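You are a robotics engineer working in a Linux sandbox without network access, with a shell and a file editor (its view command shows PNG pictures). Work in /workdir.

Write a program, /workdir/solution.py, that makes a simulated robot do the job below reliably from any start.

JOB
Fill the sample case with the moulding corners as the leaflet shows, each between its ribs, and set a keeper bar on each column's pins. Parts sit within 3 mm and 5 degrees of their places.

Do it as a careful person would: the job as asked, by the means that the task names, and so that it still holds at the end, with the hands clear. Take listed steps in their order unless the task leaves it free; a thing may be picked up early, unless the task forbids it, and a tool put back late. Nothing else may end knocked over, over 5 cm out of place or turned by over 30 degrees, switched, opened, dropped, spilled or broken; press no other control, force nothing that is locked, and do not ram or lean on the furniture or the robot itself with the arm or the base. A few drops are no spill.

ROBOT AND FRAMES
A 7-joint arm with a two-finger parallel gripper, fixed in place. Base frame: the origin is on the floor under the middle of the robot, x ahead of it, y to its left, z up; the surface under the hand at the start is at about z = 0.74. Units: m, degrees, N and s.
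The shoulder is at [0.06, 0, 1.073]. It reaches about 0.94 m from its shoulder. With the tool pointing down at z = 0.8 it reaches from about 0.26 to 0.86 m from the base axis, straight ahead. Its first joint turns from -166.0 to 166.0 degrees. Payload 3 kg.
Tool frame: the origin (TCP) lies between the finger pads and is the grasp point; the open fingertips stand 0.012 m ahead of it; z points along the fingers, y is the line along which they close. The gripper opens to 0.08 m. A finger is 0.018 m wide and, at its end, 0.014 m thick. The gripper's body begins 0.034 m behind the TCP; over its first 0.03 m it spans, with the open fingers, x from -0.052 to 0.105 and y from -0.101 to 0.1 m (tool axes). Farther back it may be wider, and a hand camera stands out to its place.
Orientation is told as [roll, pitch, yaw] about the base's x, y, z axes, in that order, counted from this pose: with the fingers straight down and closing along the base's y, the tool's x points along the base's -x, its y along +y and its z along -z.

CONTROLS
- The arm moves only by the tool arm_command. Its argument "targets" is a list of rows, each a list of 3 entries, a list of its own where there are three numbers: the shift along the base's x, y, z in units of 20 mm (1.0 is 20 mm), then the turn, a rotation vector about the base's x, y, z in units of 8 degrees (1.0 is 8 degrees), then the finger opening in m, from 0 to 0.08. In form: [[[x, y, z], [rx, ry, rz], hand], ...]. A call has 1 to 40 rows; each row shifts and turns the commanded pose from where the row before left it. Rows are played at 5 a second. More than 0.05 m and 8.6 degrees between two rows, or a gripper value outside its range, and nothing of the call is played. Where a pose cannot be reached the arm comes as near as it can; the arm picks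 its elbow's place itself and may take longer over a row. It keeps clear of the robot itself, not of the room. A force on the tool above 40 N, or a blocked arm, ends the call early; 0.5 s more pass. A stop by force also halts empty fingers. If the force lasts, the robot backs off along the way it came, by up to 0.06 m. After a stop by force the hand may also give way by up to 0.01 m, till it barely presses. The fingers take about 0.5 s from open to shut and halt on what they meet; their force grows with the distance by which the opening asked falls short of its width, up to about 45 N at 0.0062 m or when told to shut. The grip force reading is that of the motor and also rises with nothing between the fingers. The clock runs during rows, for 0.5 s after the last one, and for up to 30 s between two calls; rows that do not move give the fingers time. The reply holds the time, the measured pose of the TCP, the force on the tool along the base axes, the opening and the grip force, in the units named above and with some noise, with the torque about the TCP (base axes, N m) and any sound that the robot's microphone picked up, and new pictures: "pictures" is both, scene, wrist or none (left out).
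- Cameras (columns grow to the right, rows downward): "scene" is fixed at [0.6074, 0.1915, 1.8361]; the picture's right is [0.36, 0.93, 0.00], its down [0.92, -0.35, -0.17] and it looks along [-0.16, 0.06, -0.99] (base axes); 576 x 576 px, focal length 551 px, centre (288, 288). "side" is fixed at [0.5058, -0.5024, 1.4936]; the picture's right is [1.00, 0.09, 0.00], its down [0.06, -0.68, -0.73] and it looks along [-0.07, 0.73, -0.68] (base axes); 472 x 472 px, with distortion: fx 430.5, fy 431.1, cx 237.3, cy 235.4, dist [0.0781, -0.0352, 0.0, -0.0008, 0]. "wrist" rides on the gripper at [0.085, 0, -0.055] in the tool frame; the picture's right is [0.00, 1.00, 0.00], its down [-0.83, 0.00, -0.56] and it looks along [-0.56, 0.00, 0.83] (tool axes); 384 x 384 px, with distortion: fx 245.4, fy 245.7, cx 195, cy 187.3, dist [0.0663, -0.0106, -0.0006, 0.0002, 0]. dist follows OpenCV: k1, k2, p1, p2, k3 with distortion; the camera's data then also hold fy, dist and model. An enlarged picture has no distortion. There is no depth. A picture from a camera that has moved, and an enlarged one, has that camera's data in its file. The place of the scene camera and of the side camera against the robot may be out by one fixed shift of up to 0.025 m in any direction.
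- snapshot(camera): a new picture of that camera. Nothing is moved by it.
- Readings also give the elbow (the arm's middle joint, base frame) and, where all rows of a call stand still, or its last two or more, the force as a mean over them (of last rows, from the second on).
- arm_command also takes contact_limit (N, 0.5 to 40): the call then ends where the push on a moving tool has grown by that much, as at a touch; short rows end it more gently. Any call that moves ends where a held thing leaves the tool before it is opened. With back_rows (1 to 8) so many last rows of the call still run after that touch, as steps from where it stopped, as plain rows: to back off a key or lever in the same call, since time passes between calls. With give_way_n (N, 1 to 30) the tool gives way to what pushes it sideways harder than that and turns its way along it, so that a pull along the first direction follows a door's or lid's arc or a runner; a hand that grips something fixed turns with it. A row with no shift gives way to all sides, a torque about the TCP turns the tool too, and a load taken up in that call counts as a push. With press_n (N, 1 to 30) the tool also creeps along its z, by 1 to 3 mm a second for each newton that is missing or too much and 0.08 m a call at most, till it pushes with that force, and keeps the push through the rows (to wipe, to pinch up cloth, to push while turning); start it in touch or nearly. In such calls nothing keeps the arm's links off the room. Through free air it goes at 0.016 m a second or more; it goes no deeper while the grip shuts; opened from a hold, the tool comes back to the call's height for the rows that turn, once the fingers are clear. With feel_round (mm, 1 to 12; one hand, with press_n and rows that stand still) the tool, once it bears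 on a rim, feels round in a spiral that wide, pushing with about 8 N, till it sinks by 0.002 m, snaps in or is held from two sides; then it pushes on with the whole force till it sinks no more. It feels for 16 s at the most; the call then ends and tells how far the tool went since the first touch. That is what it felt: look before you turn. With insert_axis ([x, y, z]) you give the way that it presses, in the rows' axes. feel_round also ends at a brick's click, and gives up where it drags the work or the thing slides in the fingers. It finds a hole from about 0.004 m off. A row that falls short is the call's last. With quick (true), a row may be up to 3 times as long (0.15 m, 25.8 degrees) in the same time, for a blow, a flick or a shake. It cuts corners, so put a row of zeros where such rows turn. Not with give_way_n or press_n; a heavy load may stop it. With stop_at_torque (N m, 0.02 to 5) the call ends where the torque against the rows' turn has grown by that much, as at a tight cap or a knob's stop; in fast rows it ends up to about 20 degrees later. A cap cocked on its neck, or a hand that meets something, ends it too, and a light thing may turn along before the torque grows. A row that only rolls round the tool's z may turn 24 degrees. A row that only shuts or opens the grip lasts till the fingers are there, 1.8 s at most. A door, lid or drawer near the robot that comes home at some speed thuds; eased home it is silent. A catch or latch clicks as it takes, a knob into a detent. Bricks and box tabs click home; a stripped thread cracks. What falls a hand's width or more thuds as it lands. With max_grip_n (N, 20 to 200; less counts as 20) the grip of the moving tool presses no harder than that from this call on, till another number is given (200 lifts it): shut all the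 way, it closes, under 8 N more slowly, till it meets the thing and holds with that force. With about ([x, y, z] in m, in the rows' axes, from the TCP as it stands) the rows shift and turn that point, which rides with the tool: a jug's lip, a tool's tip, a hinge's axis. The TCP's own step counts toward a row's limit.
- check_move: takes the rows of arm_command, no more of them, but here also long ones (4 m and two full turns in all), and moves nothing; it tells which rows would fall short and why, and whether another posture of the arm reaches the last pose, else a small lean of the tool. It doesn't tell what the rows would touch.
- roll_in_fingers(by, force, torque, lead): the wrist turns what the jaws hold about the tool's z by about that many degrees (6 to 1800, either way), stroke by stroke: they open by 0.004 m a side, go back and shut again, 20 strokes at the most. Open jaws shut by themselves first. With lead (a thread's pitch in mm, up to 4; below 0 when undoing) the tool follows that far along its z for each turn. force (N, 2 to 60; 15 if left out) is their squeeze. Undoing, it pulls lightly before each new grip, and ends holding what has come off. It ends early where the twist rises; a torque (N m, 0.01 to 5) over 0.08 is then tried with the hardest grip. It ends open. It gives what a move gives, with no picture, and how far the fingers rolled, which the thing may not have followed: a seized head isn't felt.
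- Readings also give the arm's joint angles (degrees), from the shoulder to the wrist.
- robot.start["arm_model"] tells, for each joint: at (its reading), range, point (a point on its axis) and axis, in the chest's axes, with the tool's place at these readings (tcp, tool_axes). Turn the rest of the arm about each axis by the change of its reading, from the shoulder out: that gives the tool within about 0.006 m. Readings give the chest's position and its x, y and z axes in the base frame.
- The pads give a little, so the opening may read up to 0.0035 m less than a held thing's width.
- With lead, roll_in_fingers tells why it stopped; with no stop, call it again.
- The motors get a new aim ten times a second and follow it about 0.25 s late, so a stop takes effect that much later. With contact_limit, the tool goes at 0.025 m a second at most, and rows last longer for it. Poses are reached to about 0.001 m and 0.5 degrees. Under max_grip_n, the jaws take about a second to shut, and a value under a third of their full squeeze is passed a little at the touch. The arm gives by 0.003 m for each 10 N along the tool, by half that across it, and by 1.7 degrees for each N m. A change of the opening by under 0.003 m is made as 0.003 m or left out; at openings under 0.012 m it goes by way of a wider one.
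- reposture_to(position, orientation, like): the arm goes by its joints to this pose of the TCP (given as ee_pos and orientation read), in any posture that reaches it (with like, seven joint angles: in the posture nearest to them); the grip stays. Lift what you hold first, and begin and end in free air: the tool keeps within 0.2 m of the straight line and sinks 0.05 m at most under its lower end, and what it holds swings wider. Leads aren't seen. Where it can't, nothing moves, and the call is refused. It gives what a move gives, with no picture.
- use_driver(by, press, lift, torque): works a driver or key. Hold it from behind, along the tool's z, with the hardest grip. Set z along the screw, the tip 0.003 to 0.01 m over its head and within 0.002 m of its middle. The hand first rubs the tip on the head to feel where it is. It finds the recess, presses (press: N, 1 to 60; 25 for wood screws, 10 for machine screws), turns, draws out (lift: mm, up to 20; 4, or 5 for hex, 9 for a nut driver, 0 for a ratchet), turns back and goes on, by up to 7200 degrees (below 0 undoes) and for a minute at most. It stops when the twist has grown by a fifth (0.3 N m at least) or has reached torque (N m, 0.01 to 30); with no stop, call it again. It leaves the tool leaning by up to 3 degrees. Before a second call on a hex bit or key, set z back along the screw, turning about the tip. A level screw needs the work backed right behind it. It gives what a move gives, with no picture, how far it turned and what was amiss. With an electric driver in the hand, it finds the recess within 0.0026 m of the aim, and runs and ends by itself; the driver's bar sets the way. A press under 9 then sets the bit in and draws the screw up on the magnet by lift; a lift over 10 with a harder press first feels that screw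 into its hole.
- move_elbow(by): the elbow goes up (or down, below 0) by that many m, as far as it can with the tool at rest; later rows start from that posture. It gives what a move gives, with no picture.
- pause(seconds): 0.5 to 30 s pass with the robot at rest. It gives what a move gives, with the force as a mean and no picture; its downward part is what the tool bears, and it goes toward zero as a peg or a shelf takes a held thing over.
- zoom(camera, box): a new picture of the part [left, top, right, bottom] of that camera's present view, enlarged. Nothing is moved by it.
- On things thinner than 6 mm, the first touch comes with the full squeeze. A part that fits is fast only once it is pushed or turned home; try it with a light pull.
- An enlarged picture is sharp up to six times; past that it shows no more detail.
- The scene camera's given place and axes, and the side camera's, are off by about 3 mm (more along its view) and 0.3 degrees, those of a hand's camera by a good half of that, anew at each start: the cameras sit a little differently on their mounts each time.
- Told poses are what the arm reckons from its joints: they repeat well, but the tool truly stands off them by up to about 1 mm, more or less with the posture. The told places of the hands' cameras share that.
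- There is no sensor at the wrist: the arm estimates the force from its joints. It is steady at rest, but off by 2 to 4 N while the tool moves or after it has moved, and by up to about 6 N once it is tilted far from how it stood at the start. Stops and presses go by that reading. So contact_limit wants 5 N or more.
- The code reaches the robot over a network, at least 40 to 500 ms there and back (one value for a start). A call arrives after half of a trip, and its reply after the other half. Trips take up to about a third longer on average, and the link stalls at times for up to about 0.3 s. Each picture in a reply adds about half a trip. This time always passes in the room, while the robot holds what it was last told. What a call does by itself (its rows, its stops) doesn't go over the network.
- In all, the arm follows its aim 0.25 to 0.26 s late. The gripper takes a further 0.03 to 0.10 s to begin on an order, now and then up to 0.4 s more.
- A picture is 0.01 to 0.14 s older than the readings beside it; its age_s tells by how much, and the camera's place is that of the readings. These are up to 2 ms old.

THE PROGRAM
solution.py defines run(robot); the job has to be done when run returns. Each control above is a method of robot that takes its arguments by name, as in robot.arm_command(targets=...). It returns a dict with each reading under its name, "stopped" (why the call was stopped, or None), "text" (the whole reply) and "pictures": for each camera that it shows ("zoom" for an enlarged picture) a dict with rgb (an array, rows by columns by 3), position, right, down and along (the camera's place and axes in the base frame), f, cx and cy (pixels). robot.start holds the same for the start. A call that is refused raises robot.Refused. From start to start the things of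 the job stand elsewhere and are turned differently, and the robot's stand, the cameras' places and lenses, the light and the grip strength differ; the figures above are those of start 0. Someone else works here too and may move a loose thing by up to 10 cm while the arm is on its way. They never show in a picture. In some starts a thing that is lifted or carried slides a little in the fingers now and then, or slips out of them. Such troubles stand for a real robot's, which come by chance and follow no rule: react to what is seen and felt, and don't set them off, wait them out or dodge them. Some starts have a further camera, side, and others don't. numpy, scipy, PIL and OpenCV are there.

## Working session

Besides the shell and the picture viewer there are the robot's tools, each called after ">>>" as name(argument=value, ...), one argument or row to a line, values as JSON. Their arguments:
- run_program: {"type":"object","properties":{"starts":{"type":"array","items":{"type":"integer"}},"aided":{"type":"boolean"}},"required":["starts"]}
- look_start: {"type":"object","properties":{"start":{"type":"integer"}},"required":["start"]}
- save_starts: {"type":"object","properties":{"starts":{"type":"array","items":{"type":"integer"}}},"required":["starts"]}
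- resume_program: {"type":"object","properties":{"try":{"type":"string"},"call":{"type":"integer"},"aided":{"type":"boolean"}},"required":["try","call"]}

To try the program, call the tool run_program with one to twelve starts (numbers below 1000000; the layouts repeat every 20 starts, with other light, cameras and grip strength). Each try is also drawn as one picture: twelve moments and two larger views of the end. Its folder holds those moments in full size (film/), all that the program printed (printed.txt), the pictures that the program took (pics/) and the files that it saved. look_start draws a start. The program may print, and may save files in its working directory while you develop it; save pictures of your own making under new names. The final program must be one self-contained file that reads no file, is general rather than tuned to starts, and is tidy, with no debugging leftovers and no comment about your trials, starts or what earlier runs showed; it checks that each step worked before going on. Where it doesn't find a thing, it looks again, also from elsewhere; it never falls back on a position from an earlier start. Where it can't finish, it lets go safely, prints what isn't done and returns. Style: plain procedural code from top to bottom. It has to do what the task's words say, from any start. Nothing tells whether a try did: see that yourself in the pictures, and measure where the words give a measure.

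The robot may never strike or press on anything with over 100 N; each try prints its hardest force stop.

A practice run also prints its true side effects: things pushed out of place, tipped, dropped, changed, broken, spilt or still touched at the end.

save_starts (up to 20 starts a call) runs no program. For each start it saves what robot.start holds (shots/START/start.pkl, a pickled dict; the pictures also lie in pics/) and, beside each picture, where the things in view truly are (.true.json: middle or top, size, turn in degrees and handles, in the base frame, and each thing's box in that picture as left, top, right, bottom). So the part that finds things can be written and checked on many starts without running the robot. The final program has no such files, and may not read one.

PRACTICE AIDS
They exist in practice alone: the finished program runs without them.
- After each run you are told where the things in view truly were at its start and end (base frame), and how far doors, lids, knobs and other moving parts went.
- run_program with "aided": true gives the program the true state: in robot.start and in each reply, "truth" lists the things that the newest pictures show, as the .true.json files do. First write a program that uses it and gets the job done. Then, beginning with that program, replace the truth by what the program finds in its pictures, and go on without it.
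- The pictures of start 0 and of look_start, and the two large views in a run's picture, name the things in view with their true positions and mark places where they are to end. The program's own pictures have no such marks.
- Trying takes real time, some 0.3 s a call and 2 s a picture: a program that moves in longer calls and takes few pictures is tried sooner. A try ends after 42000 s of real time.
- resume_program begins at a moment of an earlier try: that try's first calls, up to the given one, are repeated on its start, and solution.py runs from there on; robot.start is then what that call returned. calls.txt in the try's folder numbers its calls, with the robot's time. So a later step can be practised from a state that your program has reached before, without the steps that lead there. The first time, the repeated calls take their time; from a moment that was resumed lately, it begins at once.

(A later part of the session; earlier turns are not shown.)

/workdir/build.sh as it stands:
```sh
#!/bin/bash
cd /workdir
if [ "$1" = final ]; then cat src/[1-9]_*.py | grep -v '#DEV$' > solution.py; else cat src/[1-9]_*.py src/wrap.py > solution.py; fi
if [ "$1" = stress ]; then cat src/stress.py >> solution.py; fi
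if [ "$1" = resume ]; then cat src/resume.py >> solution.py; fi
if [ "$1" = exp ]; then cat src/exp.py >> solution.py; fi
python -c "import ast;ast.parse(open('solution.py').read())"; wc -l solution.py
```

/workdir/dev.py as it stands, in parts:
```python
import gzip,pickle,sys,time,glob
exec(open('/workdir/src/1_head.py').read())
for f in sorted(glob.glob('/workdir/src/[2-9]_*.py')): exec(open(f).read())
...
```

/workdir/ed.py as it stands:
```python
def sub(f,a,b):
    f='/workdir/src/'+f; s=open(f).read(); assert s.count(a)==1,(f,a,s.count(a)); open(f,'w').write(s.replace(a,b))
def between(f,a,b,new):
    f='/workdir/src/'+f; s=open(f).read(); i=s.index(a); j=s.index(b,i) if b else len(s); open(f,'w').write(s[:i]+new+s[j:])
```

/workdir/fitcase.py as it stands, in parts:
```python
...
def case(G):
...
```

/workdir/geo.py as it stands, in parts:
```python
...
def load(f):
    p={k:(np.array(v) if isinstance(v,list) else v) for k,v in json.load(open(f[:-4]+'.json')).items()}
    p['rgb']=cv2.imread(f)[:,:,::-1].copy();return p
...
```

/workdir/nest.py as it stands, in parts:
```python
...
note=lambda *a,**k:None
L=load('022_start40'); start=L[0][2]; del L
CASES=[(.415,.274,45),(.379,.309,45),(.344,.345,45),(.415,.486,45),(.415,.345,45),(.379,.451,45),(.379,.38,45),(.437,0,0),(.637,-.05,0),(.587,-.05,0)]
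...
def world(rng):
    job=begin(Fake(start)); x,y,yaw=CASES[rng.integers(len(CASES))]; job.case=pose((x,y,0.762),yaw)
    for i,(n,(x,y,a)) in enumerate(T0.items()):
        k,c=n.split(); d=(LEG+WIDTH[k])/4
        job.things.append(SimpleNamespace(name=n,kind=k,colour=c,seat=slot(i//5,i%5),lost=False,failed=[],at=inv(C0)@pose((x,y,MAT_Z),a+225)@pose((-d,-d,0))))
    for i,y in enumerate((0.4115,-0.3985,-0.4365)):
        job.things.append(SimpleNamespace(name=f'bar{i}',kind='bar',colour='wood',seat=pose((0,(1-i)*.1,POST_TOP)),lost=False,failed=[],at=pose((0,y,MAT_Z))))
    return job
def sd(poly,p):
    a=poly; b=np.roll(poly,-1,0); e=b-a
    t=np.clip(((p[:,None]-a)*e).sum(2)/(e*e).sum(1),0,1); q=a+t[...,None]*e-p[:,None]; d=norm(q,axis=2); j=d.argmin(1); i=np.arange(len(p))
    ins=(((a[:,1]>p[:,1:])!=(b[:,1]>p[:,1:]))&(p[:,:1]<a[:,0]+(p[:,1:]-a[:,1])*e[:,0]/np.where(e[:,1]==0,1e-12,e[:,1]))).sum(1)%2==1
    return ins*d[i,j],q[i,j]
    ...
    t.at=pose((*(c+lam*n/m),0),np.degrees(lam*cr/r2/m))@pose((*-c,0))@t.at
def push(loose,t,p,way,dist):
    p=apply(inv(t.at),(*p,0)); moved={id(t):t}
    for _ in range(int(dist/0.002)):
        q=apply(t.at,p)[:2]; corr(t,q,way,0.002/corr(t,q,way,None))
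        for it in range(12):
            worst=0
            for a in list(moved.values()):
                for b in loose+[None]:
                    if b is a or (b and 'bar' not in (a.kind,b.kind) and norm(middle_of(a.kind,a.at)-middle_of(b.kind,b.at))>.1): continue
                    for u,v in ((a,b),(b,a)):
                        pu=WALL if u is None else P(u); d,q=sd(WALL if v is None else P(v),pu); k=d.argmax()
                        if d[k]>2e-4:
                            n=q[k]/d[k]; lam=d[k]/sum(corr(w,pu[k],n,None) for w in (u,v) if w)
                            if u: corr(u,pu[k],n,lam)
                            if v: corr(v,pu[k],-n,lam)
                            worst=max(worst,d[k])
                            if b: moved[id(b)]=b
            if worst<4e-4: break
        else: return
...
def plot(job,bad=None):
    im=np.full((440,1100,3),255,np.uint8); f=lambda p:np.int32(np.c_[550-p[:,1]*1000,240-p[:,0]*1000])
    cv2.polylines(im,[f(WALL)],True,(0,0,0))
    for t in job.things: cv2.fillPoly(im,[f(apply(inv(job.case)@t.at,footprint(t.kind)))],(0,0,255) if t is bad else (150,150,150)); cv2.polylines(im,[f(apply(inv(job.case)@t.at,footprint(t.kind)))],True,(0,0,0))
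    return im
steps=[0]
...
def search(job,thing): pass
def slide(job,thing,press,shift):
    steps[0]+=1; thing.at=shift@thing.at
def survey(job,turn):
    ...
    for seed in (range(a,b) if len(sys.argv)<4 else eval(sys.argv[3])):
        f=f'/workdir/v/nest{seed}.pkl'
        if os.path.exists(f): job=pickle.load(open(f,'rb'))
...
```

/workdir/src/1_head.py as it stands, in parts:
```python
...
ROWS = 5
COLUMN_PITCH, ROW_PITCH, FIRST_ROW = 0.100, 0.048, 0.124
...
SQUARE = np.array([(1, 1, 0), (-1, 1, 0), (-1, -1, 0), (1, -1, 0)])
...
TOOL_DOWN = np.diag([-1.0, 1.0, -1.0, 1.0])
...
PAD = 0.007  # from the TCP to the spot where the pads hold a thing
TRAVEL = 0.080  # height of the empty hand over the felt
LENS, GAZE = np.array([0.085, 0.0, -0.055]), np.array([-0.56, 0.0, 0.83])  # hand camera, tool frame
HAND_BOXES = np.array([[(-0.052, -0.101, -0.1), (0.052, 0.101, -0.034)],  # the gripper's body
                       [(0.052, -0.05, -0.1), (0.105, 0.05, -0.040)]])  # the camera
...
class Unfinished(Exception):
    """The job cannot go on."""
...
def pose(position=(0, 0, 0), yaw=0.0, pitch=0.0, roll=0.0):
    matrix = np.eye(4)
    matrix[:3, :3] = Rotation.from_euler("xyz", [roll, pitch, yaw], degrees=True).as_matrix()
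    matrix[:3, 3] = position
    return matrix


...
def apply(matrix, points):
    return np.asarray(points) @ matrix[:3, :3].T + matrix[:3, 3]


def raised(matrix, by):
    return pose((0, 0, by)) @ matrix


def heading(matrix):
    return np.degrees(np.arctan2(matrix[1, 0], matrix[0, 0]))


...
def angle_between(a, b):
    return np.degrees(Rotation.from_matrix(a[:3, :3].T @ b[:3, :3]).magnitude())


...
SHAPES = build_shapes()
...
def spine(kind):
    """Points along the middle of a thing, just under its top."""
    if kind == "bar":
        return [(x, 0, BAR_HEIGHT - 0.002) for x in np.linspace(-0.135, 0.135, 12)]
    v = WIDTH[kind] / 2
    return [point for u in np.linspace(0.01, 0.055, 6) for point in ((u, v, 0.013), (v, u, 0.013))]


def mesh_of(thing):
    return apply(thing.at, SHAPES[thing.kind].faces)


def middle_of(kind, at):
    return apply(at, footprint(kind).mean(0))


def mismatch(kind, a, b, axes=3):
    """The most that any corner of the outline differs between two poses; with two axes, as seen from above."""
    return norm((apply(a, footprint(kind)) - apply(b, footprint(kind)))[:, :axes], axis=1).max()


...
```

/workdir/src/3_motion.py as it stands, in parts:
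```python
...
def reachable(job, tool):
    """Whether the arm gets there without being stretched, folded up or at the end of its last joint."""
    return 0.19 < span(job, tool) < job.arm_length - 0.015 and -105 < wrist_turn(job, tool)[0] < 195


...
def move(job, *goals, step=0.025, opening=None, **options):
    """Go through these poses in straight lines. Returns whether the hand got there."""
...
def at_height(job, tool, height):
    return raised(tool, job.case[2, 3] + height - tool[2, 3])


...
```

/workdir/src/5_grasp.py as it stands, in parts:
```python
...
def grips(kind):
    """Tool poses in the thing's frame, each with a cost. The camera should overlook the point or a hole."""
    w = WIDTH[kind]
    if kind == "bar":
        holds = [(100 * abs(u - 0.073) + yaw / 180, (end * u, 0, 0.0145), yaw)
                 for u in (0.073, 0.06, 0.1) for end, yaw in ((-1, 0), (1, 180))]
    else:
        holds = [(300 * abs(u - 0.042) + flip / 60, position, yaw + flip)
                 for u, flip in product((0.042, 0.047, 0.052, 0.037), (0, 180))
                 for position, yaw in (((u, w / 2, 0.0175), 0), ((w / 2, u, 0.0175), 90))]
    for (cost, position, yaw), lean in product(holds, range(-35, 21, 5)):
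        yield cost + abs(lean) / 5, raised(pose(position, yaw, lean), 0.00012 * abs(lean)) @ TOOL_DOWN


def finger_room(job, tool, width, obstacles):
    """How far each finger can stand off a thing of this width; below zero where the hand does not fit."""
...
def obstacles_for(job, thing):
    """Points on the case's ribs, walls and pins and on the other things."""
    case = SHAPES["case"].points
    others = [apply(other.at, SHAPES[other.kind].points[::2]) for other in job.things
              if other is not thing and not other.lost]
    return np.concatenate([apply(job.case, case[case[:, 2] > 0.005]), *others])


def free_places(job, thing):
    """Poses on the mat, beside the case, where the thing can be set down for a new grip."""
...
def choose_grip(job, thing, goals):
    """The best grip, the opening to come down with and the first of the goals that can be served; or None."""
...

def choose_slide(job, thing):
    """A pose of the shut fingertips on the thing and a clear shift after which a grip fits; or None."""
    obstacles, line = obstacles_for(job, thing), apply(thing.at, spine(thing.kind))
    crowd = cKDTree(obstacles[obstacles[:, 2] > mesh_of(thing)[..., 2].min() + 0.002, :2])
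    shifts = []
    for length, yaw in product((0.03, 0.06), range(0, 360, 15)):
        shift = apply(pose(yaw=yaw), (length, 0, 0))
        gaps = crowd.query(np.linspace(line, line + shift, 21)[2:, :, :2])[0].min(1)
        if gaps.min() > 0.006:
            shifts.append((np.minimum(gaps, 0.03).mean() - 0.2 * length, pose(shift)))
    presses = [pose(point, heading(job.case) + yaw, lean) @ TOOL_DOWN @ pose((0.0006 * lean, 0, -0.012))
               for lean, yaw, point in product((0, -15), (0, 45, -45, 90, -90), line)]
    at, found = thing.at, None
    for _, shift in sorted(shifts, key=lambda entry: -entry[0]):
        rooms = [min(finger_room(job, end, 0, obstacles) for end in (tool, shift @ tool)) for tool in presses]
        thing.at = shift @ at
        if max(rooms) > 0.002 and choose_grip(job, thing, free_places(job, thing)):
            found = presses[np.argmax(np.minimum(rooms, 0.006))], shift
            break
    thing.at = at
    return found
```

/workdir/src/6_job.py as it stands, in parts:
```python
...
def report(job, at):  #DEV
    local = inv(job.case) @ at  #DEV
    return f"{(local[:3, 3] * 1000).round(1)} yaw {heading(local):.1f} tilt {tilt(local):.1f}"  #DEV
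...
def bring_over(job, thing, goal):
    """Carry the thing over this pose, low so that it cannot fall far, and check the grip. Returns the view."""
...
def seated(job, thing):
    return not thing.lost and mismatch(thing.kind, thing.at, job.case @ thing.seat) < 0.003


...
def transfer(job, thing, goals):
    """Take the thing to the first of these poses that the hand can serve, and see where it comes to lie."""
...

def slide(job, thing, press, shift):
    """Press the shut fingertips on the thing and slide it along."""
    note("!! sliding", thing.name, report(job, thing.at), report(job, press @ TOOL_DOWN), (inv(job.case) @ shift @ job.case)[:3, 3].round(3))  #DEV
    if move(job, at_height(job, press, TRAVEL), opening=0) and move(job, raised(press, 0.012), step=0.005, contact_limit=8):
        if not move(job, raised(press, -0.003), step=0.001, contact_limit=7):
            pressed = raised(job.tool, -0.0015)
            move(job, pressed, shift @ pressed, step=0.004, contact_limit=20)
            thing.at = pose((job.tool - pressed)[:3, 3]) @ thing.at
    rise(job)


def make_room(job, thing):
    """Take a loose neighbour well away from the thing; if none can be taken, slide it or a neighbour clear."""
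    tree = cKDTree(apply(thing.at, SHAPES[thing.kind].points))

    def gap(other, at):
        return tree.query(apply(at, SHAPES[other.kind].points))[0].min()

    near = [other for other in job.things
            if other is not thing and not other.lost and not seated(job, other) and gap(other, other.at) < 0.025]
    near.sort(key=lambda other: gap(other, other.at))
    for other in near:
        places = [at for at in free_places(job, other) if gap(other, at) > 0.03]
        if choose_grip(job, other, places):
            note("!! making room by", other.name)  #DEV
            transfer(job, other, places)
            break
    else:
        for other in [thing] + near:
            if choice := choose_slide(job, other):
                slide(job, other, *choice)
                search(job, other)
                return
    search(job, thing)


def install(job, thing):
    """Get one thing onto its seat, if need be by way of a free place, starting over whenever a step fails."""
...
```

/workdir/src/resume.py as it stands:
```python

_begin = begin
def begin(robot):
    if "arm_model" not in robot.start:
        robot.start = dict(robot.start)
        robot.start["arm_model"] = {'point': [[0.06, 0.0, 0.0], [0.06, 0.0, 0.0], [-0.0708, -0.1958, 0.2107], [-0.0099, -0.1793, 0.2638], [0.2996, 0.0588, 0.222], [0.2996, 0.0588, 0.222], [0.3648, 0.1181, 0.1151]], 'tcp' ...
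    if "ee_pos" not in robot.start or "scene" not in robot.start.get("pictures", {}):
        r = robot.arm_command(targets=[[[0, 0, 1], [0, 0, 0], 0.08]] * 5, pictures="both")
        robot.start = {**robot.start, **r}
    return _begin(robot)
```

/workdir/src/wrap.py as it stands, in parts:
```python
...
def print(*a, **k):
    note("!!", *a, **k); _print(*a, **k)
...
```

>>> run_program(
  starts=[13],
  aided=true,
)

```text
start 13: the program ran to its end; ended at 202 s after 90 calls; force stops 3, the hardest at 51 N; side effects: none; picture: runs/025_start13/film.png
truly, at the start (base frame, m): flat black corner sample middle [0.4, 0.223, 0.76], turned -90.0 degrees; flat white corner sample middle [0.318, -0.223, 0.76], turned 90.0 degrees; flat gold corner sample middle [0.48, 0.223, 0.76], turned -90.0 degrees; flat red corner sample middle [0.4, -0.223, 0.76], turned -90.0 degrees; flat brown corner sample middle [0.56, 0.328, 0.76], turned -90.0 degrees; keeper bar middle [0.437, 0.412, 0.757], turned -90.0 degrees; round red corner sample middle [0.479, -0.328, 0.76], turned 90.0 degrees; round brown corner sample middle [0.319, 0.223, 0.76], turned -90.0 degrees; round black corner sample middle [0.559, -0.223, 0.76], turned -90.0 degrees; round gold corner sample middle [0.399, 0.328, 0.76], turned -90.0 degrees; round white corner sample middle [0.319, -0.328, 0.76], turned 90.0 degrees; keeper bar middle [0.437, -0.398, 0.757], turned -90.0 degrees; stepped white corner sample middle [0.477, 0.328, 0.76], turned -90.0 degrees; stepped gold corner sample middle [0.397, -0.328, 0.76], turned -90.0 degrees; stepped brown corner sample middle [0.557, 0.223, 0.76], turned -90.0 degrees; stepped black corner sample middle [0.321, 0.328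, 0.76], turned 90.0 degrees
truly, at the end (base frame, m): flat black corner sample middle [0.404, 0.223, 0.76], turned -90.0 degrees; flat white corner sample middle [0.318, -0.223, 0.76], turned 90.0 degrees; flat gold corner sample middle [0.48, 0.223, 0.76], turned -90.0 degrees; flat red corner sample middle [0.402, -0.224, 0.76], turned -90.0 degrees; flat brown corner sample middle [0.56, 0.328, 0.76], turned -90.0 degrees; keeper bar middle [0.437, 0.412, 0.757], turned -90.0 degrees; round red corner sample middle [0.49, -0.329, 0.76], turned 90.0 degrees; round brown corner sample middle [0.319, 0.223, 0.76], turned -90.0 degrees; round black corner sample middle [0.559, -0.223, 0.76], turned -90.0 degrees; round gold corner sample middle [0.443, 0.329, 0.76], turned -93.0 degrees; round white corner sample middle [0.319, -0.328, 0.76], turned 90.0 degrees; keeper bar middle [0.437, -0.398, 0.757], turned -90.0 degrees; stepped white corner sample middle [0.494, 0.329, 0.76], turned -90.0 degrees; stepped gold corner sample middle [0.399, -0.329, 0.76], turned -90.0 degrees; stepped brown corner sample middle [0.557, 0.223, 0.76], turned -90.0 degrees; stepped black corner sample middle [0.321, 0.328, 0.76], turned 90.0 degrees
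Stopped: experiment. Not in place: flat black corner, flat white corner, flat gold corner, flat red corner, flat brown corner, round red corner, round brown corner, round black corner, round gold corner, round white corner, stepped white corner, stepped gold corner, stepped brown corner, stepped black corner, stepped red corner, keeper bar for the flat column, keeper bar for the round column, keeper bar for the stepped column.
```

```bash
cd /workdir && cut -c1-220 runs/025_start13/dev.txt
```

```text
calibrated [0.72 0.55 0.61 0.6  0.6 ] [-0.0018  0.001   0.0003] [ 0.437  -0.0003  0.7622] 0.14
leaflet 1.57 True
survey [0.59, 0.84, 0.81, 0.89, 0.78, 0.8, 0.64, 0.76, 0.76, 0.82, 0.7, 0.66, 0.69, 0.68, 0.72, 0.83, 0.82, 0.74]
!! sliding flat black corner [ -9.1 224.  -10.5] yaw 134.5 tilt 0.4 [-21.1 226.2  14.6] yaw 0.0 tilt 0.0 [ 0.03 -0.    0.  ]
!! # 29 stopped in row 5: the force on the tool passed its limit at 48 N (the readings are from after the stop); the commanded pose is now the measured one
      23 [0.4142, 0.2251, 0.8414] [0.2, 0.1, 0.1] F [-1.4, -1.6, -1.2] None
      12 [0.4151, 0.2252, 0.7887] [0.2, 0.1, 0.1] F [-0.6, 0.4, 0.7] None
      16 [0.4152, 0.2256, 0.7798] [-0.2, -0.1, 0.1] F [-1.8, 0.1, 3.1] stopped in row 13: the force on the tool changed by as much as was asked; the commanded pose now lies on the row's line, as far along as the tool got
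      10 [0.4223, 0.2255, 0.7799] [-0.2, 0.1, 0.1] F [-1.2, 0.7, -0.9] stopped in row 5: the force on the tool passed its limit at 48 N (the readings are from after the stop); the commanded pose is now the measured one
      6 [0.4223, 0.2254, 0.8423] [-0.2, 0.1, 0.1] F [0.2, 0.1, -0.2] None
   found [ -5.4 223.7  -9.9] yaw 135.6 tilt 0.9 0.73 0.67
   moved [ 3.7 -1.   0.4] of [30.  0.  0.] 1.4
!! sliding round red corner [  12.9 -327.9  -10.3] yaw -44.9 tilt 0.2 [  26.4 -328.6   14.7] yaw 0.0 tilt 0.0 [ 0.03 -0.    0.  ]
!! # 40 stopped in row 8: the force on the tool changed by as much as was asked; the commanded pose now lies on the row's line, as far along as the tool got
      23 [0.465, -0.3281, 0.8409] [0.1, 0.2, -0.1] F [-0.8, 0.0, -0.2] None
      12 [0.4655, -0.3283, 0.7889] [0.1, 0.2, 0.0] F [-0.9, 0.2, -0.3] None
      17 [0.4657, -0.3281, 0.7809] [0.1, 0.2, 0.0] F [-1.0, 0.1, 1.2] stopped in row 12: the force on the tool changed by as much as was asked; the commanded pose now lies on the row's line, as far along as the tool got
      10 [0.4848, -0.3278, 0.7805] [0.1, 0.2, 0.0] F [-0.5, 0.7, 2.1] stopped in row 8: the force on the tool changed by as much as was asked; the commanded pose now lies on the row's line, as far along as the tool got
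      6 [0.4851, -0.3282, 0.841] [-0.1, -0.1, 0.1] F [-0.8, 0.3, -0.6] None
   found [  24.  -328.7  -10.3] yaw -45.2 tilt 0.8 0.79 0.94
   moved [11.1 -0.9  0.6] of [30.  0.  0.] 1.0
!! sliding stepped white corner [ 70.8 328.6 -10.1] yaw 135.2 tilt 0.9 [ 56.  327.6  14.9] yaw 0.0 tilt 0.0 [ 0.03 -0.    0.  ]
      28 [0.4922, 0.3268, 0.8421] [0.0, -0.1, 0.3] F [-0.1, -0.5, -0.9] None
      12 [0.4923, 0.3272, 0.7899] [0.0, -0.1, 0.3] F [-0.4, -0.1, -0.7] None
      17 [0.4922, 0.3268, 0.7806] [0.0, -0.1, -0.2] F [-0.8, -0.3, -0.6] stopped in row 13: the force on the tool changed by as much as was asked; the commanded pose now lies on the row's line, as far along as the tool g
      10 [0.5219, 0.327, 0.7806] [0.0, 0.1, -0.1] F [-6.6, 0.5, 6.6] None
      6 [0.5221, 0.3265, 0.8413] [0.0, -0.1, -0.2] F [-0.2, 0.0, -1.5] None
   found [ 88.3 328.5 -10.5] yaw 134.8 tilt 0.3 0.71 0.87
   moved [17.5  0.2 -0.4] of [30.  0.  0.] 1.2
!! sliding flat red corner [ -10.9 -222.2  -10.9] yaw 135.2 tilt 0.3 [ -23.  -220.1   14.2] yaw 0.0 tilt 0.0 [ 0.03 -0.    0.  ]
!! # 62 stopped in row 4: the force on the tool passed its limit at 51 N (the readings are from after the stop); the commanded pose is now the measured one
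      23 [0.4144, -0.2216, 0.8412] [-0.1, 0.1, 0.0] F [-1.1, 0.9, -0.6] None
      12 [0.4145, -0.2217, 0.7885] [-0.1, 0.0, 0.1] F [0.2, 0.3, 0.3] None
      17 [0.4146, -0.2214, 0.7796] [-0.1, 0.1, 0.1] F [0.1, -0.2, 0.0] stopped in row 13: the force on the tool changed by as much as was asked; the commanded pose now lies on the row's line, as far along as the tool got
      10 [0.4201, -0.2212, 0.7798] [-0.1, 0.1, 0.1] F [-1.3, -0.1, 1.2] stopped in row 4: the force on the tool passed its limit at 51 N (the readings are from after the stop); the commanded pose is now the measured one
      6 [0.4193, -0.2215, 0.8422] [-0.1, 0.1, 0.1] F [-0.6, 0.0, -1.7] None
   found [  -8.2 -223.9  -10.1] yaw 135.1 tilt 0.9 0.88 0.93
   moved [ 2.7 -1.7  0.1] of [30.  0.  0.] 1.1
!! sliding round gold corner [ -9.2 328.6 -10.4] yaw 134.9 tilt 0.1 [-22.6 329.3  14.6] yaw 0.0 tilt 0.0 [0.029 0.008 0.   ]
      24 [0.4134, 0.3278, 0.8414] [0.1, 0.3, 0.1] F [-0.7, -0.9, -1.0] None
      12 [0.4136, 0.3286, 0.7887] [0.1, 0.3, 0.1] F [-0.1, 0.7, 0.2] None
      16 [0.4136, 0.3284, 0.7738] [0.1, 0.3, 0.1] F [0.1, 1.3, 0.5] None
      7 [0.4131, 0.329, 0.8418] [0.1, 0.3, 0.1] F [0.0, -0.9, -1.4] None
   found [ 34.8 327.9 -10.3] yaw 131.8 tilt 0.6 0.74 0.83
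   moved [44.   1.5  0.2] of [29.   7.8  0. ] 3.1
!! sliding stepped gold corner [ -10.8 -327.6  -10.5] yaw 135.2 tilt 0.3 [ -25.6 -328.4   14.5] yaw 0.0 tilt 0.0 [ 0.029 -0.008  0.   ]
!! # 83 stopped in row 4: the force on the tool passed its limit at 40 N (the readings are from after the stop); the commanded pose is now the measured one
      27 [0.4109, -0.3294, 0.8433] [-0.2, 0.2, 0.2] F [-0.4, 0.7, -1.3] None
      12 [0.412, -0.3292, 0.7887] [0.0, -0.2, 0.2] F [0.0, 0.4, -0.9] None
      17 [0.412, -0.3295, 0.7807] [0.0, -0.2, 0.2] F [0.1, -0.3, -0.4] stopped in row 13: the force on the tool changed by as much as was asked; the commanded pose now lies on the row's line, as far along as the tool got
      10 [0.4152, -0.3307, 0.7809] [0.0, 0.1, 0.2] F [-0.3, -0.4, -1.7] stopped in row 4: the force on the tool passed its limit at 40 N (the readings are from after the stop); the commanded pose is now the measured one
      6 [0.4154, -0.3308, 0.8421] [0.0, 0.0, 0.2] F [-0.6, -0.6, -0.7] None
   found [  -9.2 -328.4  -10.2] yaw 134.9 tilt 0.4 0.74 0.91
   moved [ 1.6 -0.6  0.5] of [29.  -7.8  0. ] 0.5
no slide keeper bar for the flat column
!! Stopped: experiment. Not in place: flat black corner, flat white corner, flat gold corner, flat red corner, flat brown corner, round red corner, round brown corner, round black corner, round gold corner, round white c
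```

```bash
cd /workdir && python - <<'EOF'
from ed import *
between('5_grasp.py','def choose_slide',None,'''def strokes(job, thing, way, obstacles):
    """First and last poses of the shut fingertips that push the thing this way, the most central first."""
    body, line = apply(thing.at, SHAPES[thing.kind].points), apply(thing.at, spine(thing.kind))
    across = np.cross(way, (0, 0, 1))
    for point in sorted(line, key=lambda point: abs((point - body.mean(0)) @ across)):
        start = point + way * (np.min((body - point)[abs((body - point) @ across) < 0.018] @ way) - 0.02)
        start[2] = body[:, 2].min() + 0.005
        for lean, yaw in product((0, -15, -30), (0, 45, -45, 90)):
            tips = raised(pose(start, heading(job.case) + yaw, lean), 0.00012 * abs(lean))
            tools = [pose(way * length) @ tips @ TOOL_DOWN @ pose((0, 0, -0.012))
                     for length in np.linspace(0, PUSH + 0.01, 4)]
            if all(finger_room(job, tool, 0, obstacles) > 0.002 for tool in tools):
                yield tools[0], tools[-1]


def choose_push(job, thing):
    """The stroke that pushes the thing along the freest way to a place where a grip fits; or None."""
    obstacles, line, at = obstacles_for(job, thing), apply(thing.at, spine(thing.kind)), thing.at
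    crowd = cKDTree(obstacles[obstacles[:, 2] > mesh_of(thing)[..., 2].min() + 0.002, :2])

    def gaps(way):
        return np.minimum(crowd.query(np.linspace(line, line + PUSH * way, 11)[1:, :, :2])[0].min(1), 0.03)

    ways = [pose(yaw=yaw)[:3, 0] for yaw in range(0, 360, 15)]
    for way in sorted((way for way in ways if gaps(way).min() > 0.006), key=lambda way: -gaps(way).mean()):
        stroke = next(strokes(job, thing, way, obstacles), None)
        thing.at = pose(PUSH * way) @ at
        helps = stroke and choose_grip(job, thing, free_places(job, thing))
        thing.at = at
        if helps:
            return stroke
    return None


''')
between('6_job.py','def slide(','def make_room','''def push(job, thing, start, end):
    """Lower the shut fingertips beside the thing, push it along and see where it comes to lie."""
    note("!! pushing", thing.name, report(job, thing.at), report(job, start @ TOOL_DOWN), report(job, end @ TOOL_DOWN))  #DEV
    if move(job, at_height(job, start, TRAVEL), opening=0):
        move(job, start, end, step=0.002, contact_limit=8)
    search(job, thing)


''')
sub('6_job.py','''            if choice := choose_slide(job, other):
                slide(job, other, *choice)
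                search(job, other)
                return
''','''            if stroke := choose_push(job, other):
                push(job, other, *stroke)
                break
''')
sub('6_job.py','slide it or a neighbour clear','push it or a neighbour clear')
sub('1_head.py','TRAVEL = 0.080  # height of the empty hand over the felt\n','TRAVEL = 0.080  # height of the empty hand over the felt\nPUSH = 0.030  # how far a thing is pushed where no grip fits\n')
s=open('nest.py').read()
s=s.replace("def push(loose","def pbd(loose").replace("    push(loose","    pbd(loose")
s=s.replace("def slide(job,thing,press,shift):\n    steps[0]+=1; thing.at=shift@thing.at","""def push(job,thing,a,b):
    steps[0]+=1; I=inv(job.case); loose=[t for t in job.things if not seated(job,t)]
    for t in job.things: t.at=I@t.at
    a,b=I@a,I@b; way=(b-a)[:2,3]; n=norm(way); way/=n
    tip=apply(a,SQUARE*(.009,.014,0)+(0,0,.012))[:,:2]
    for s in np.arange(0,n,.001):
        for _ in range(3):
            pts=apply(thing.at,SHAPES[thing.kind].points[::2])[:,:2]; d,q=sd(tip+s*way,pts)
            if d.max()<.001: break
            pbd(loose,thing,pts[d>d.max()*.5].mean(0),way,.0021)
    for t in job.things: t.at=job.case@t.at""")
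open('nest.py','w').write(s)
EOF
export OMP_NUM_THREADS=1 OPENBLAS_NUM_THREADS=1; ls v/nest*.pkl | wc -l; ls -la runs/*/log.pkl.gz | head -5; sed -i "s/load('022_start40')/load('025_start13')/" nest.py;  time (timeout 560 python nest.py 0 100 "[11, 37, 41, 45, 47, 61, 66, 69, 74, 87, 88]" > v/n1.txt 2>&1 &  timeout 560 python nest.py 100 200 "[103, 123, 132, 138, 152, 158, 166, 186]" > v/n2.txt 2>&1; wait); cat v/n1.txt v/n2.txt
```

```text
200
-rw-r--r-- 1 agent agent  5245624 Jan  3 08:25 runs/007_start1/log.pkl.gz
-rw-r--r-- 1 agent agent  5150235 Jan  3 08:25 runs/007_start12/log.pkl.gz
-rw-r--r-- 1 agent agent  4871048 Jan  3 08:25 runs/007_start13/log.pkl.gz
-rw-r--r-- 1 agent agent  5690198 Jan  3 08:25 runs/007_start14/log.pkl.gz
-rw-r--r-- 1 agent agent  4893604 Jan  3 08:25 runs/007_start4/log.pkl.gz
bad 1 [11] extra 10
bad 5 [103, 132, 152, 158, 186] extra 3
real	0m56.034s
user	1m12.802s
sys	0m0.148s
```

View /workdir/v/nest_100.png

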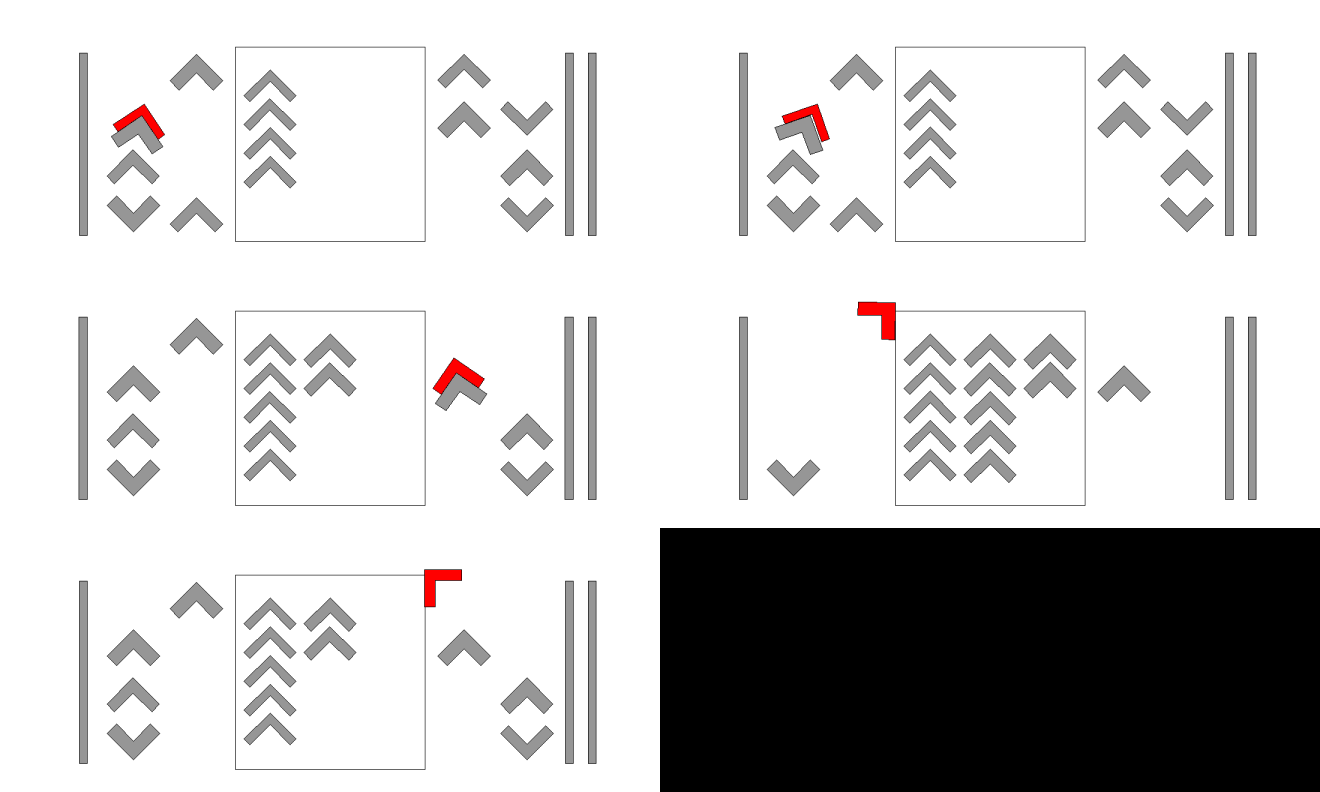

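```bash
cd /workdir && cat > nest2.py <<'EOF'
import sys; sys.argv=['x']
__name__='m'
exec(open('nest.py').read())
_push=push
def push(job,t,a,b):
    r0=report(job,t.at); _push(job,t,a,b); print('  push',t.name,r0,'->',report(job,t.at),'way',(inv(job.case)[:3,:3]@(b-a)[:3,3]).round(3),'tool',report(job,a@TOOL_DOWN))
for seed in [11,103,132,152,158,186]:
    job=pickle.load(open(f'/workdir/v/nest{seed}.pkl','rb')); print(seed,job.case[:2,3])
    ref=world(np.random.default_rng(0))
    for t,r in zip(job.things,ref.things):
        if mismatch(t.kind,t.at,job.case@r.at)<1e-3: t.at=job.case@t.seat; continue
        try: install(job,t)
        except Unfinished: print('  FAIL',t.name,report(job,t.at)); break
EOF
python nest2.py
```

```text
11 [0.379 0.309]
  FAIL stepped brown [161.6 152.8 -10. ] yaw 85.4 tilt 0.0
103 [0.379 0.451]
  FAIL flat brown [ 66.8 309.8 -10. ] yaw 124.1 tilt 0.0
132 [ 0.637 -0.05 ]
  FAIL flat brown [ 66.8 287.5 -10. ] yaw 109.0 tilt 0.0
152 [0.379 0.38 ]
  FAIL round black [  83.7 -206.3  -10. ] yaw 145.4 tilt 0.0
158 [0.415 0.345]
  FAIL stepped brown [176.  157.9 -10. ] yaw 89.7 tilt 0.0
186 [0.415 0.274]
  FAIL round black [ 170.5 -158.   -10. ] yaw 179.9 tilt 0.0
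```

```bash
cd /workdir && python - <<'EOF'
from ed import *
sub('1_head.py','PUSH = 0.030  # how far a thing is pushed where no grip fits\n','')
between('5_grasp.py','def strokes',None,'''def strokes(job, thing, shift, obstacles):
    """First and last poses of the shut fingertips that push the thing by this shift, the most central first."""
    body, line = apply(thing.at, SHAPES[thing.kind].points), apply(thing.at, spine(thing.kind))
    way = shift / norm(shift)
    across = np.cross(way, (0, 0, 1))
    for point in sorted(line, key=lambda point: abs((point - body.mean(0)) @ across)):
        start = point + way * (np.min((body - point)[abs((body - point) @ across) < 0.018] @ way) - 0.02)
        start[2] = body[:, 2].min() + 0.005
        for lean, yaw in product((0, -15, -30), (0, 45, -45, 90)):
            tool = raised(pose(start, heading(job.case) + yaw, lean), 0.00012 * abs(lean)) @ TOOL_DOWN
            tools = [pose(step) @ tool @ pose((0, 0, -0.012)) for step in np.linspace(0, shift + 0.01 * way, 5)]
            if all(finger_room(job, tool, 0, obstacles) > 0.002 for tool in tools):
                yield tools[0], tools[-1]


def choose_push(job, thing):
    """The stroke that pushes the thing along a short, free way to a place where a grip fits; or None."""
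    obstacles, line, at = obstacles_for(job, thing), apply(thing.at, spine(thing.kind)), thing.at
    crowd = cKDTree(obstacles[obstacles[:, 2] > mesh_of(thing)[..., 2].min() + 0.002, :2])

    def gaps(shift):
        return np.minimum(crowd.query(np.linspace(line, line + shift, 16)[1:, :, :2])[0].min(1), 0.03)

    shifts = [apply(pose(yaw=yaw), (length, 0, 0)) for length, yaw in product((0.03, 0.06), range(0, 360, 15))]
    for shift in sorted(shifts, key=lambda shift: norm(shift) - gaps(shift).mean()):
        stroke = gaps(shift).min() > 0.006 and next(strokes(job, thing, shift, obstacles), None)
        thing.at = pose(shift) @ at
        helps = stroke and choose_grip(job, thing, free_places(job, thing))
        thing.at = at
        if helps:
            return stroke
    return None


''')
sub('5_grasp.py','''        holds = [(300 * abs(u - 0.042) + flip / 60, position, yaw + flip)
                 for u, flip in product((0.042, 0.047, 0.052, 0.037), (0, 180))
''','''        along_leg = ((0, 0.042), (1.5, 0.047), (1.5, 0.037), (3, 0.052), (20, 0.060))
        holds = [(cost + flip / 60, position, yaw + flip) for (cost, u), flip in product(along_leg, (0, 180))
''')
EOF
export OMP_NUM_THREADS=1 OPENBLAS_NUM_THREADS=1; python nest2.py; grep -n "def low_way" -A62 src/6_job.py
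```

```text
11 [0.379 0.309]
  push stepped brown [161.6 152.8 -10. ] yaw 85.4 tilt 0.0 -> [214.9 175.3 -10. ] yaw 94.8 tilt 0.0 way [0.068 0.018 0.   ] tool [ 76.5 178.7   7. ] yaw -0.0 tilt 0.0
103 [0.379 0.451]
132 [ 0.637 -0.05 ]
152 [0.379 0.38 ]
158 [0.415 0.345]
  push stepped brown [176.  157.9 -10. ] yaw 89.7 tilt 0.0 -> [225.2 168.4 -10. ] yaw 81.0 tilt 0.0 way [0.068 0.018 0.   ] tool [ 90.2 183.9   7. ] yaw -0.0 tilt 0.0
186 [0.415 0.274]
  push round black [ 170.5 -158.   -10. ] yaw 179.9 tilt 0.0 -> [ 221.1 -169.5  -10. ] yaw -173.3 tilt 0.0 way [ 0.068 -0.018  0.   ] tool [  84.7 -183.4    7. ] yaw -0.0 tilt 0.0
70:def low_way(job, thing, goal, clearance):
71-    """Tool poses over here and over the goal, between which the hand and its load just clear everything."""
72-    ends = [at_height(job, tool, 0) for tool in (job.aim, goal)]
73-    way = [inv(job.case) @ tool for tool in ends + straight_line(job, *ends, 0.01)]
74-    load = np.r_[apply(inv(job.grip), SHAPES[thing.kind].points[::3]), finger_faces(job.width)[:, 0]]
75-    swept = np.concatenate([apply(tool, load) for tool in way])
76-    below = apply(inv(job.case), obstacles_for(job, thing))
77-    pairs = cKDTree(below[:, :2]).sparse_distance_matrix(cKDTree(swept[:, :2]), 0.01, output_type="ndarray")
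78-    height = max(np.max(below[pairs["i"], 2] - swept[pairs["j"], 2], initial=0), WALL_TOP - swept[:, 2].min(),
79-                 PIN_TOP - min(apply(tool, HAND_POINTS)[:, 2].min() for tool in way))
80-    return [raised(tool, height + clearance) for tool in ends]
81-
82-
83-def carry(job, thing, *tools, step=0.005, contact_limit=8):
84-    """Move the hand with the thing through these poses, stopping at a touch. Returns whether it got there."""
85-    arrived = move(job, *tools, step=step, contact_limit=contact_limit)
86-    thing.at = job.tool @ inv(job.grip)
87-    if not holding(job):
88-        raise Setback("it slipped out of the fingers")
89-    return arrived
90-
91-
92-def bring_over(job, thing, goal):
93-    """Carry the thing over this pose, low so that it cannot fall far, and check the grip. Returns the view."""
94-    arrived = carry(job, thing, *low_way(job, thing, goal @ job.grip, 0.008), step=0.01, contact_limit=10)
95-    view = look(job)
96-    see_grip(job, thing, view)
97-    if not arrived:
98-        raise Setback("it met something on the way")
99-    return view
100-
101-
102-def steer(job, thing, goal):
103-    """Ease the held thing down to this pose in short moves, each making up for the last one's error."""
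104-    for above in [0.002] + [0] * 7:
105-        carry(job, thing, raised(goal, above) @ job.grip)
106-        if not above and mismatch(thing.kind, thing.at, goal, axes=2) < 0.0008:
107-            return
108-
109-
110-def place(job, thing, goal):
111-    """Lift the held thing, bring it in from the side, line it up by sight, lower it till it bears and let go."""
112-    bring_over(job, thing, thing.at)
113-    here, there = (inv(job.case) @ thing.at)[1, 3], (inv(job.case) @ goal)[1, 3]
114-    entry = pose(job.case[:3, 1] * (np.clip(here, -0.2, 0.2) - there)) @ goal
115-    if abs(there) < 0.15 and reachable(job, entry @ job.grip):
116-        bring_over(job, thing, entry)
117-    for _ in range(4):
118-        view = bring_over(job, thing, goal)
119-        covered = [mesh_of(thing), *meshes_near(job, job.tool[:3, 3], thing)]
120-        case, match = fit([view], "case", job.case, (1.5, 1.5, 1, 0.01, 0.01, 0.2), (4, 3, 2, 1.5),
121-                          pivot=goal, blockers=covered)
122-        target = case @ inv(job.case) @ goal if match > FAIR_MATCH else goal
123-        note(f"   case m {match:.2f}", twist(inv(goal) @ target), end="")  #DEV
124-        steer(job, thing, at_height(job, target, PIN_TOP + 0.004 if thing.kind == "bar" else RIB_TOP + 0.002))
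125-        note(f" steer {1000 * mismatch(thing.kind, thing.at, target, 2):.1f}", end="")  #DEV
126-        carry(job, thing, raised(target, -0.0015) @ job.grip, step=0.001, contact_limit=7)
127-        note(" down", twist(inv(target) @ thing.at))  #DEV
128-        if thing.at[2, 3] < target[2, 3] + 0.0035:
129-            move(job, opening=WIDTH[thing.kind] + 0.006)
130-            thing.at = target
131-            return
132-    raise Setback("it does not go down into its place")
```

```bash
cd /workdir && python - <<'EOF'
from ed import *
sub('5_grasp.py','product((0, -15, -30), (0, 45, -45, 90))','product((0, -10, -20), (0, 45, -45, 90))')
sub('5_grasp.py','''    shifts = [apply(pose(yaw=yaw), (length, 0, 0)) for length, yaw in product((0.03, 0.06), range(0, 360, 15))]
    for shift in sorted(shifts, key=lambda shift: norm(shift) - gaps(shift).mean()):
        stroke = gaps(shift).min() > 0.006 and next(strokes(job, thing, shift, obstacles), None)
''','''    shifts = [apply(pose(yaw=yaw), (length, 0, 0)) for length, yaw in product((0.03, 0.06), range(0, 360, 15))]
    shifts = [shift for shift in shifts if gaps(shift).min() > 0.006
              and abs(apply(inv(job.case), line + shift)[:, 0]).max() < 0.17]  # it has to stay on the mat
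    for shift in sorted(shifts, key=lambda shift: norm(shift) - gaps(shift).mean()):
        stroke = next(strokes(job, thing, shift, obstacles), None)
''')
between('6_job.py','def place(','    for _ in range(4):\n        view = bring_over','''def way_in(job, thing):
    """The pose beside the case by way of which the thing passes over the fewest others to get to its seat."""
    others = np.reshape([apply(other.at, spine(other.kind)) for other in job.things
                         if other is not thing and not other.lost], (-1, 1, 3))

    def exposure(entry):
        stops = [middle_of(thing.kind, at) for at in (thing.at, entry, job.case @ thing.seat)]
        return sum(norm(b - a) * (20 + np.sum(norm(others - np.linspace(a, b, 20), axis=2) < 0.045))
                   for a, b in zip(stops, stops[1:]))

    side = np.clip((inv(job.case) @ thing.at)[1, 3], -0.2, 0.2)
    xs = [0] if thing.kind == "bar" else FIRST_ROW - ROW_PITCH * np.arange(ROWS)
    entries = [job.case @ pose((x, side, 0), heading(thing.seat)) for x in xs]
    return min((entry for entry in entries if reachable(job, entry @ job.grip)), key=exposure, default=thing.at)


def place(job, thing, goal):
    """Lift the held thing, bring it in from the side, line it up by sight, lower it till it bears and let go."""
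    bring_over(job, thing, thing.at)
    if np.allclose(goal, job.case @ thing.seat):
        bring_over(job, thing, way_in(job, thing))
''')
EOF
cat > route.py <<'EOF'
import sys; __name__='m'
exec(open('nest.py').read())
job=world(np.random.default_rng(1))
for t in job.things: t.at=job.case@t.at
ims=[]; tot=np.zeros(2)
for t in job.things[:15]:
    job.grip=choose_grip(job,t,[job.case@t.seat])[0]; e=way_in(job,t)
    old=job.case@pose((t.seat[0,3],np.clip((inv(job.case)@t.at)[1,3],-.2,.2),0),135)
    im=plot(job,t); f=lambda p:np.int32(np.c_[550-p[:,1]*1000,240-p[:,0]*1000])
    loose=np.concatenate([apply(o.at,spine(o.kind)) for o in job.things if o is not t and not seated(job,o)])
    for k,(en,c) in enumerate(((old,(255,0,0)),(e,(0,160,0)))):
        st=[middle_of(t.kind,a) for a in (t.at,en,job.case@t.seat)]
        cv2.polylines(im,[f(apply(inv(job.case),st))],False,c,8-4*k)
        tot[k]+=sum(norm(b-a)*np.mean(cKDTree(loose[:,:2]).query(np.linspace(a,b,50)[:,:2])[0]<.035) for a,b in zip(st,st[1:]))
    ims.append(cv2.resize(im,None,fx=.4,fy=.4,interpolation=cv2.INTER_AREA)); t.at=job.case@t.seat
print('metres over loose things old/new',tot)
cv2.imwrite('v/a.png',np.vstack([np.hstack(ims[k:k+3]) for k in range(0,15,3)]))
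EOF
export OMP_NUM_THREADS=1 OPENBLAS_NUM_THREADS=1; python route.py; python nest2.py
```

```text
metres over loose things old/new [0.8526 0.    ]
11 [0.379 0.309]
  FAIL stepped brown [161.6 152.8 -10. ] yaw 85.4 tilt 0.0
103 [0.379 0.451]
132 [ 0.637 -0.05 ]
152 [0.379 0.38 ]
158 [0.415 0.345]
  push stepped brown [176.  157.9 -10. ] yaw 89.7 tilt 0.0 -> [124.9 183.4 -10. ] yaw 114.2 tilt 0.0 way [-0.07  0.    0.  ] tool [192.2 213.    8.7] yaw 0.0 tilt 20.0
186 [0.415 0.274]
  push round black [ 170.5 -158.   -10. ] yaw 179.9 tilt 0.0 -> [ 120.4 -183.7  -10. ] yaw 155.5 tilt 0.0 way [-0.07  0.    0.  ] tool [ 186.4 -213.     8.7] yaw 0.0 tilt 20.0
```

View /workdir/v/a.png

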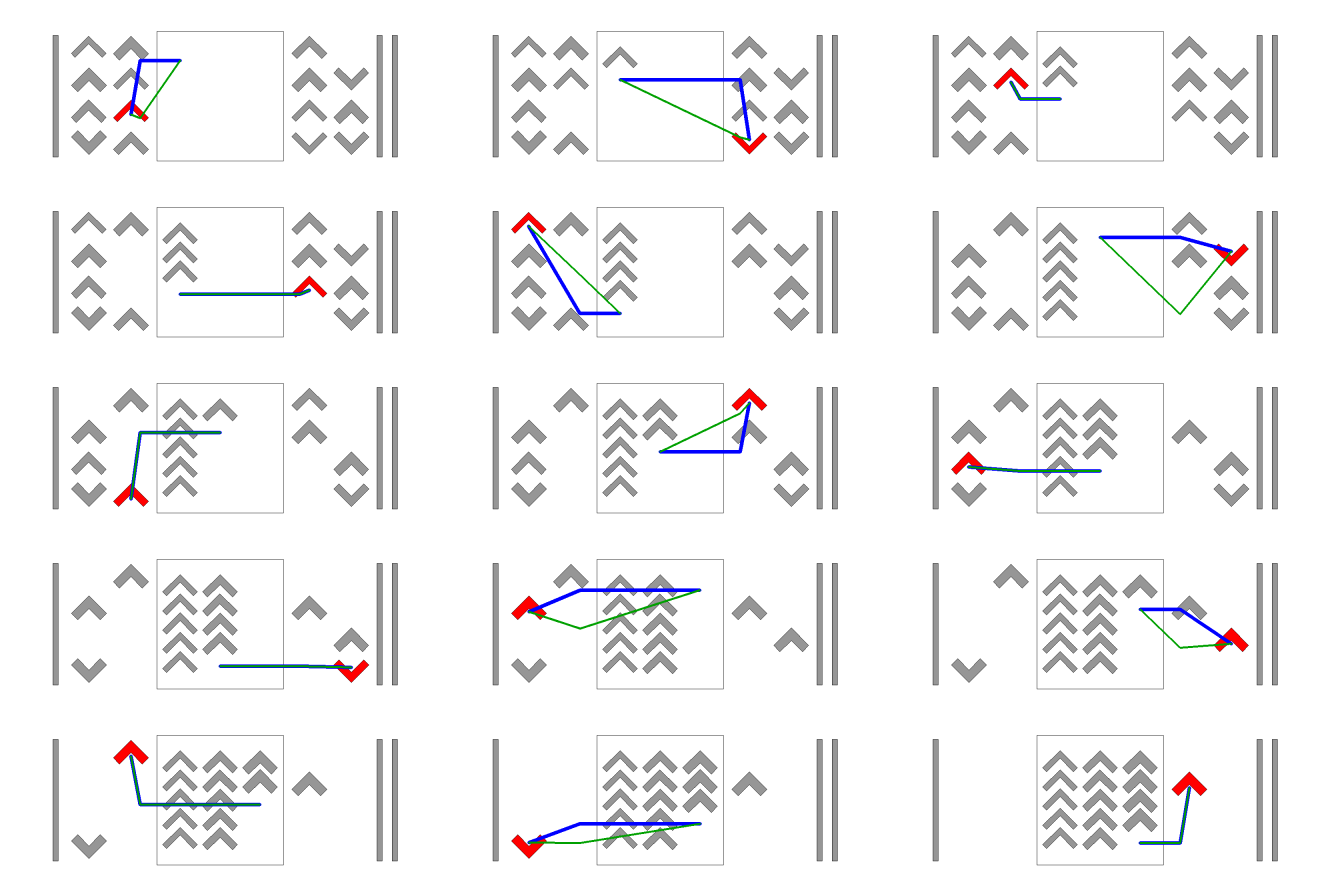

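```bash
cd /workdir && cat > src/exp.py <<'EOF'

def install_all(job, things):
    global grips
    for i in (0, 5, 10, 7, 12, 16):
        t = job.things[i]
        search(job, t)
        ch = choose_push(job, t)
        if not ch: note("no push", t.name); continue
        before = t.at.copy(); n = len(job.robot.log)
        push(job, t, *ch)
        for name, k, r in job.robot.log[n:n + 4]:
            if "targets" in k: note("     ", len(k["targets"]), r["ee_pos"], r["orientation"], "F", r["force"], r["stopped"])
        note("   moved", (1000 * (middle_of(t.kind, t.at) - middle_of(t.kind, before))).round(1), "of", (1000 * (ch[1] - ch[0])[:3, 3]).round(1), angle_between(t.at, before).round(1))
    g = grips
    grips = lambda kind: [(c, p) for c, p in g(kind) if c >= 20]
    for i in (0, 5, 10, 1, 6, 11):
        t = job.things[i]
        transfer(job, t, [job.case @ t.seat] + free_places(job, t))
    raise Unfinished("experiment")
EOF
./build.sh exp
```

```text
1237 solution.py
```

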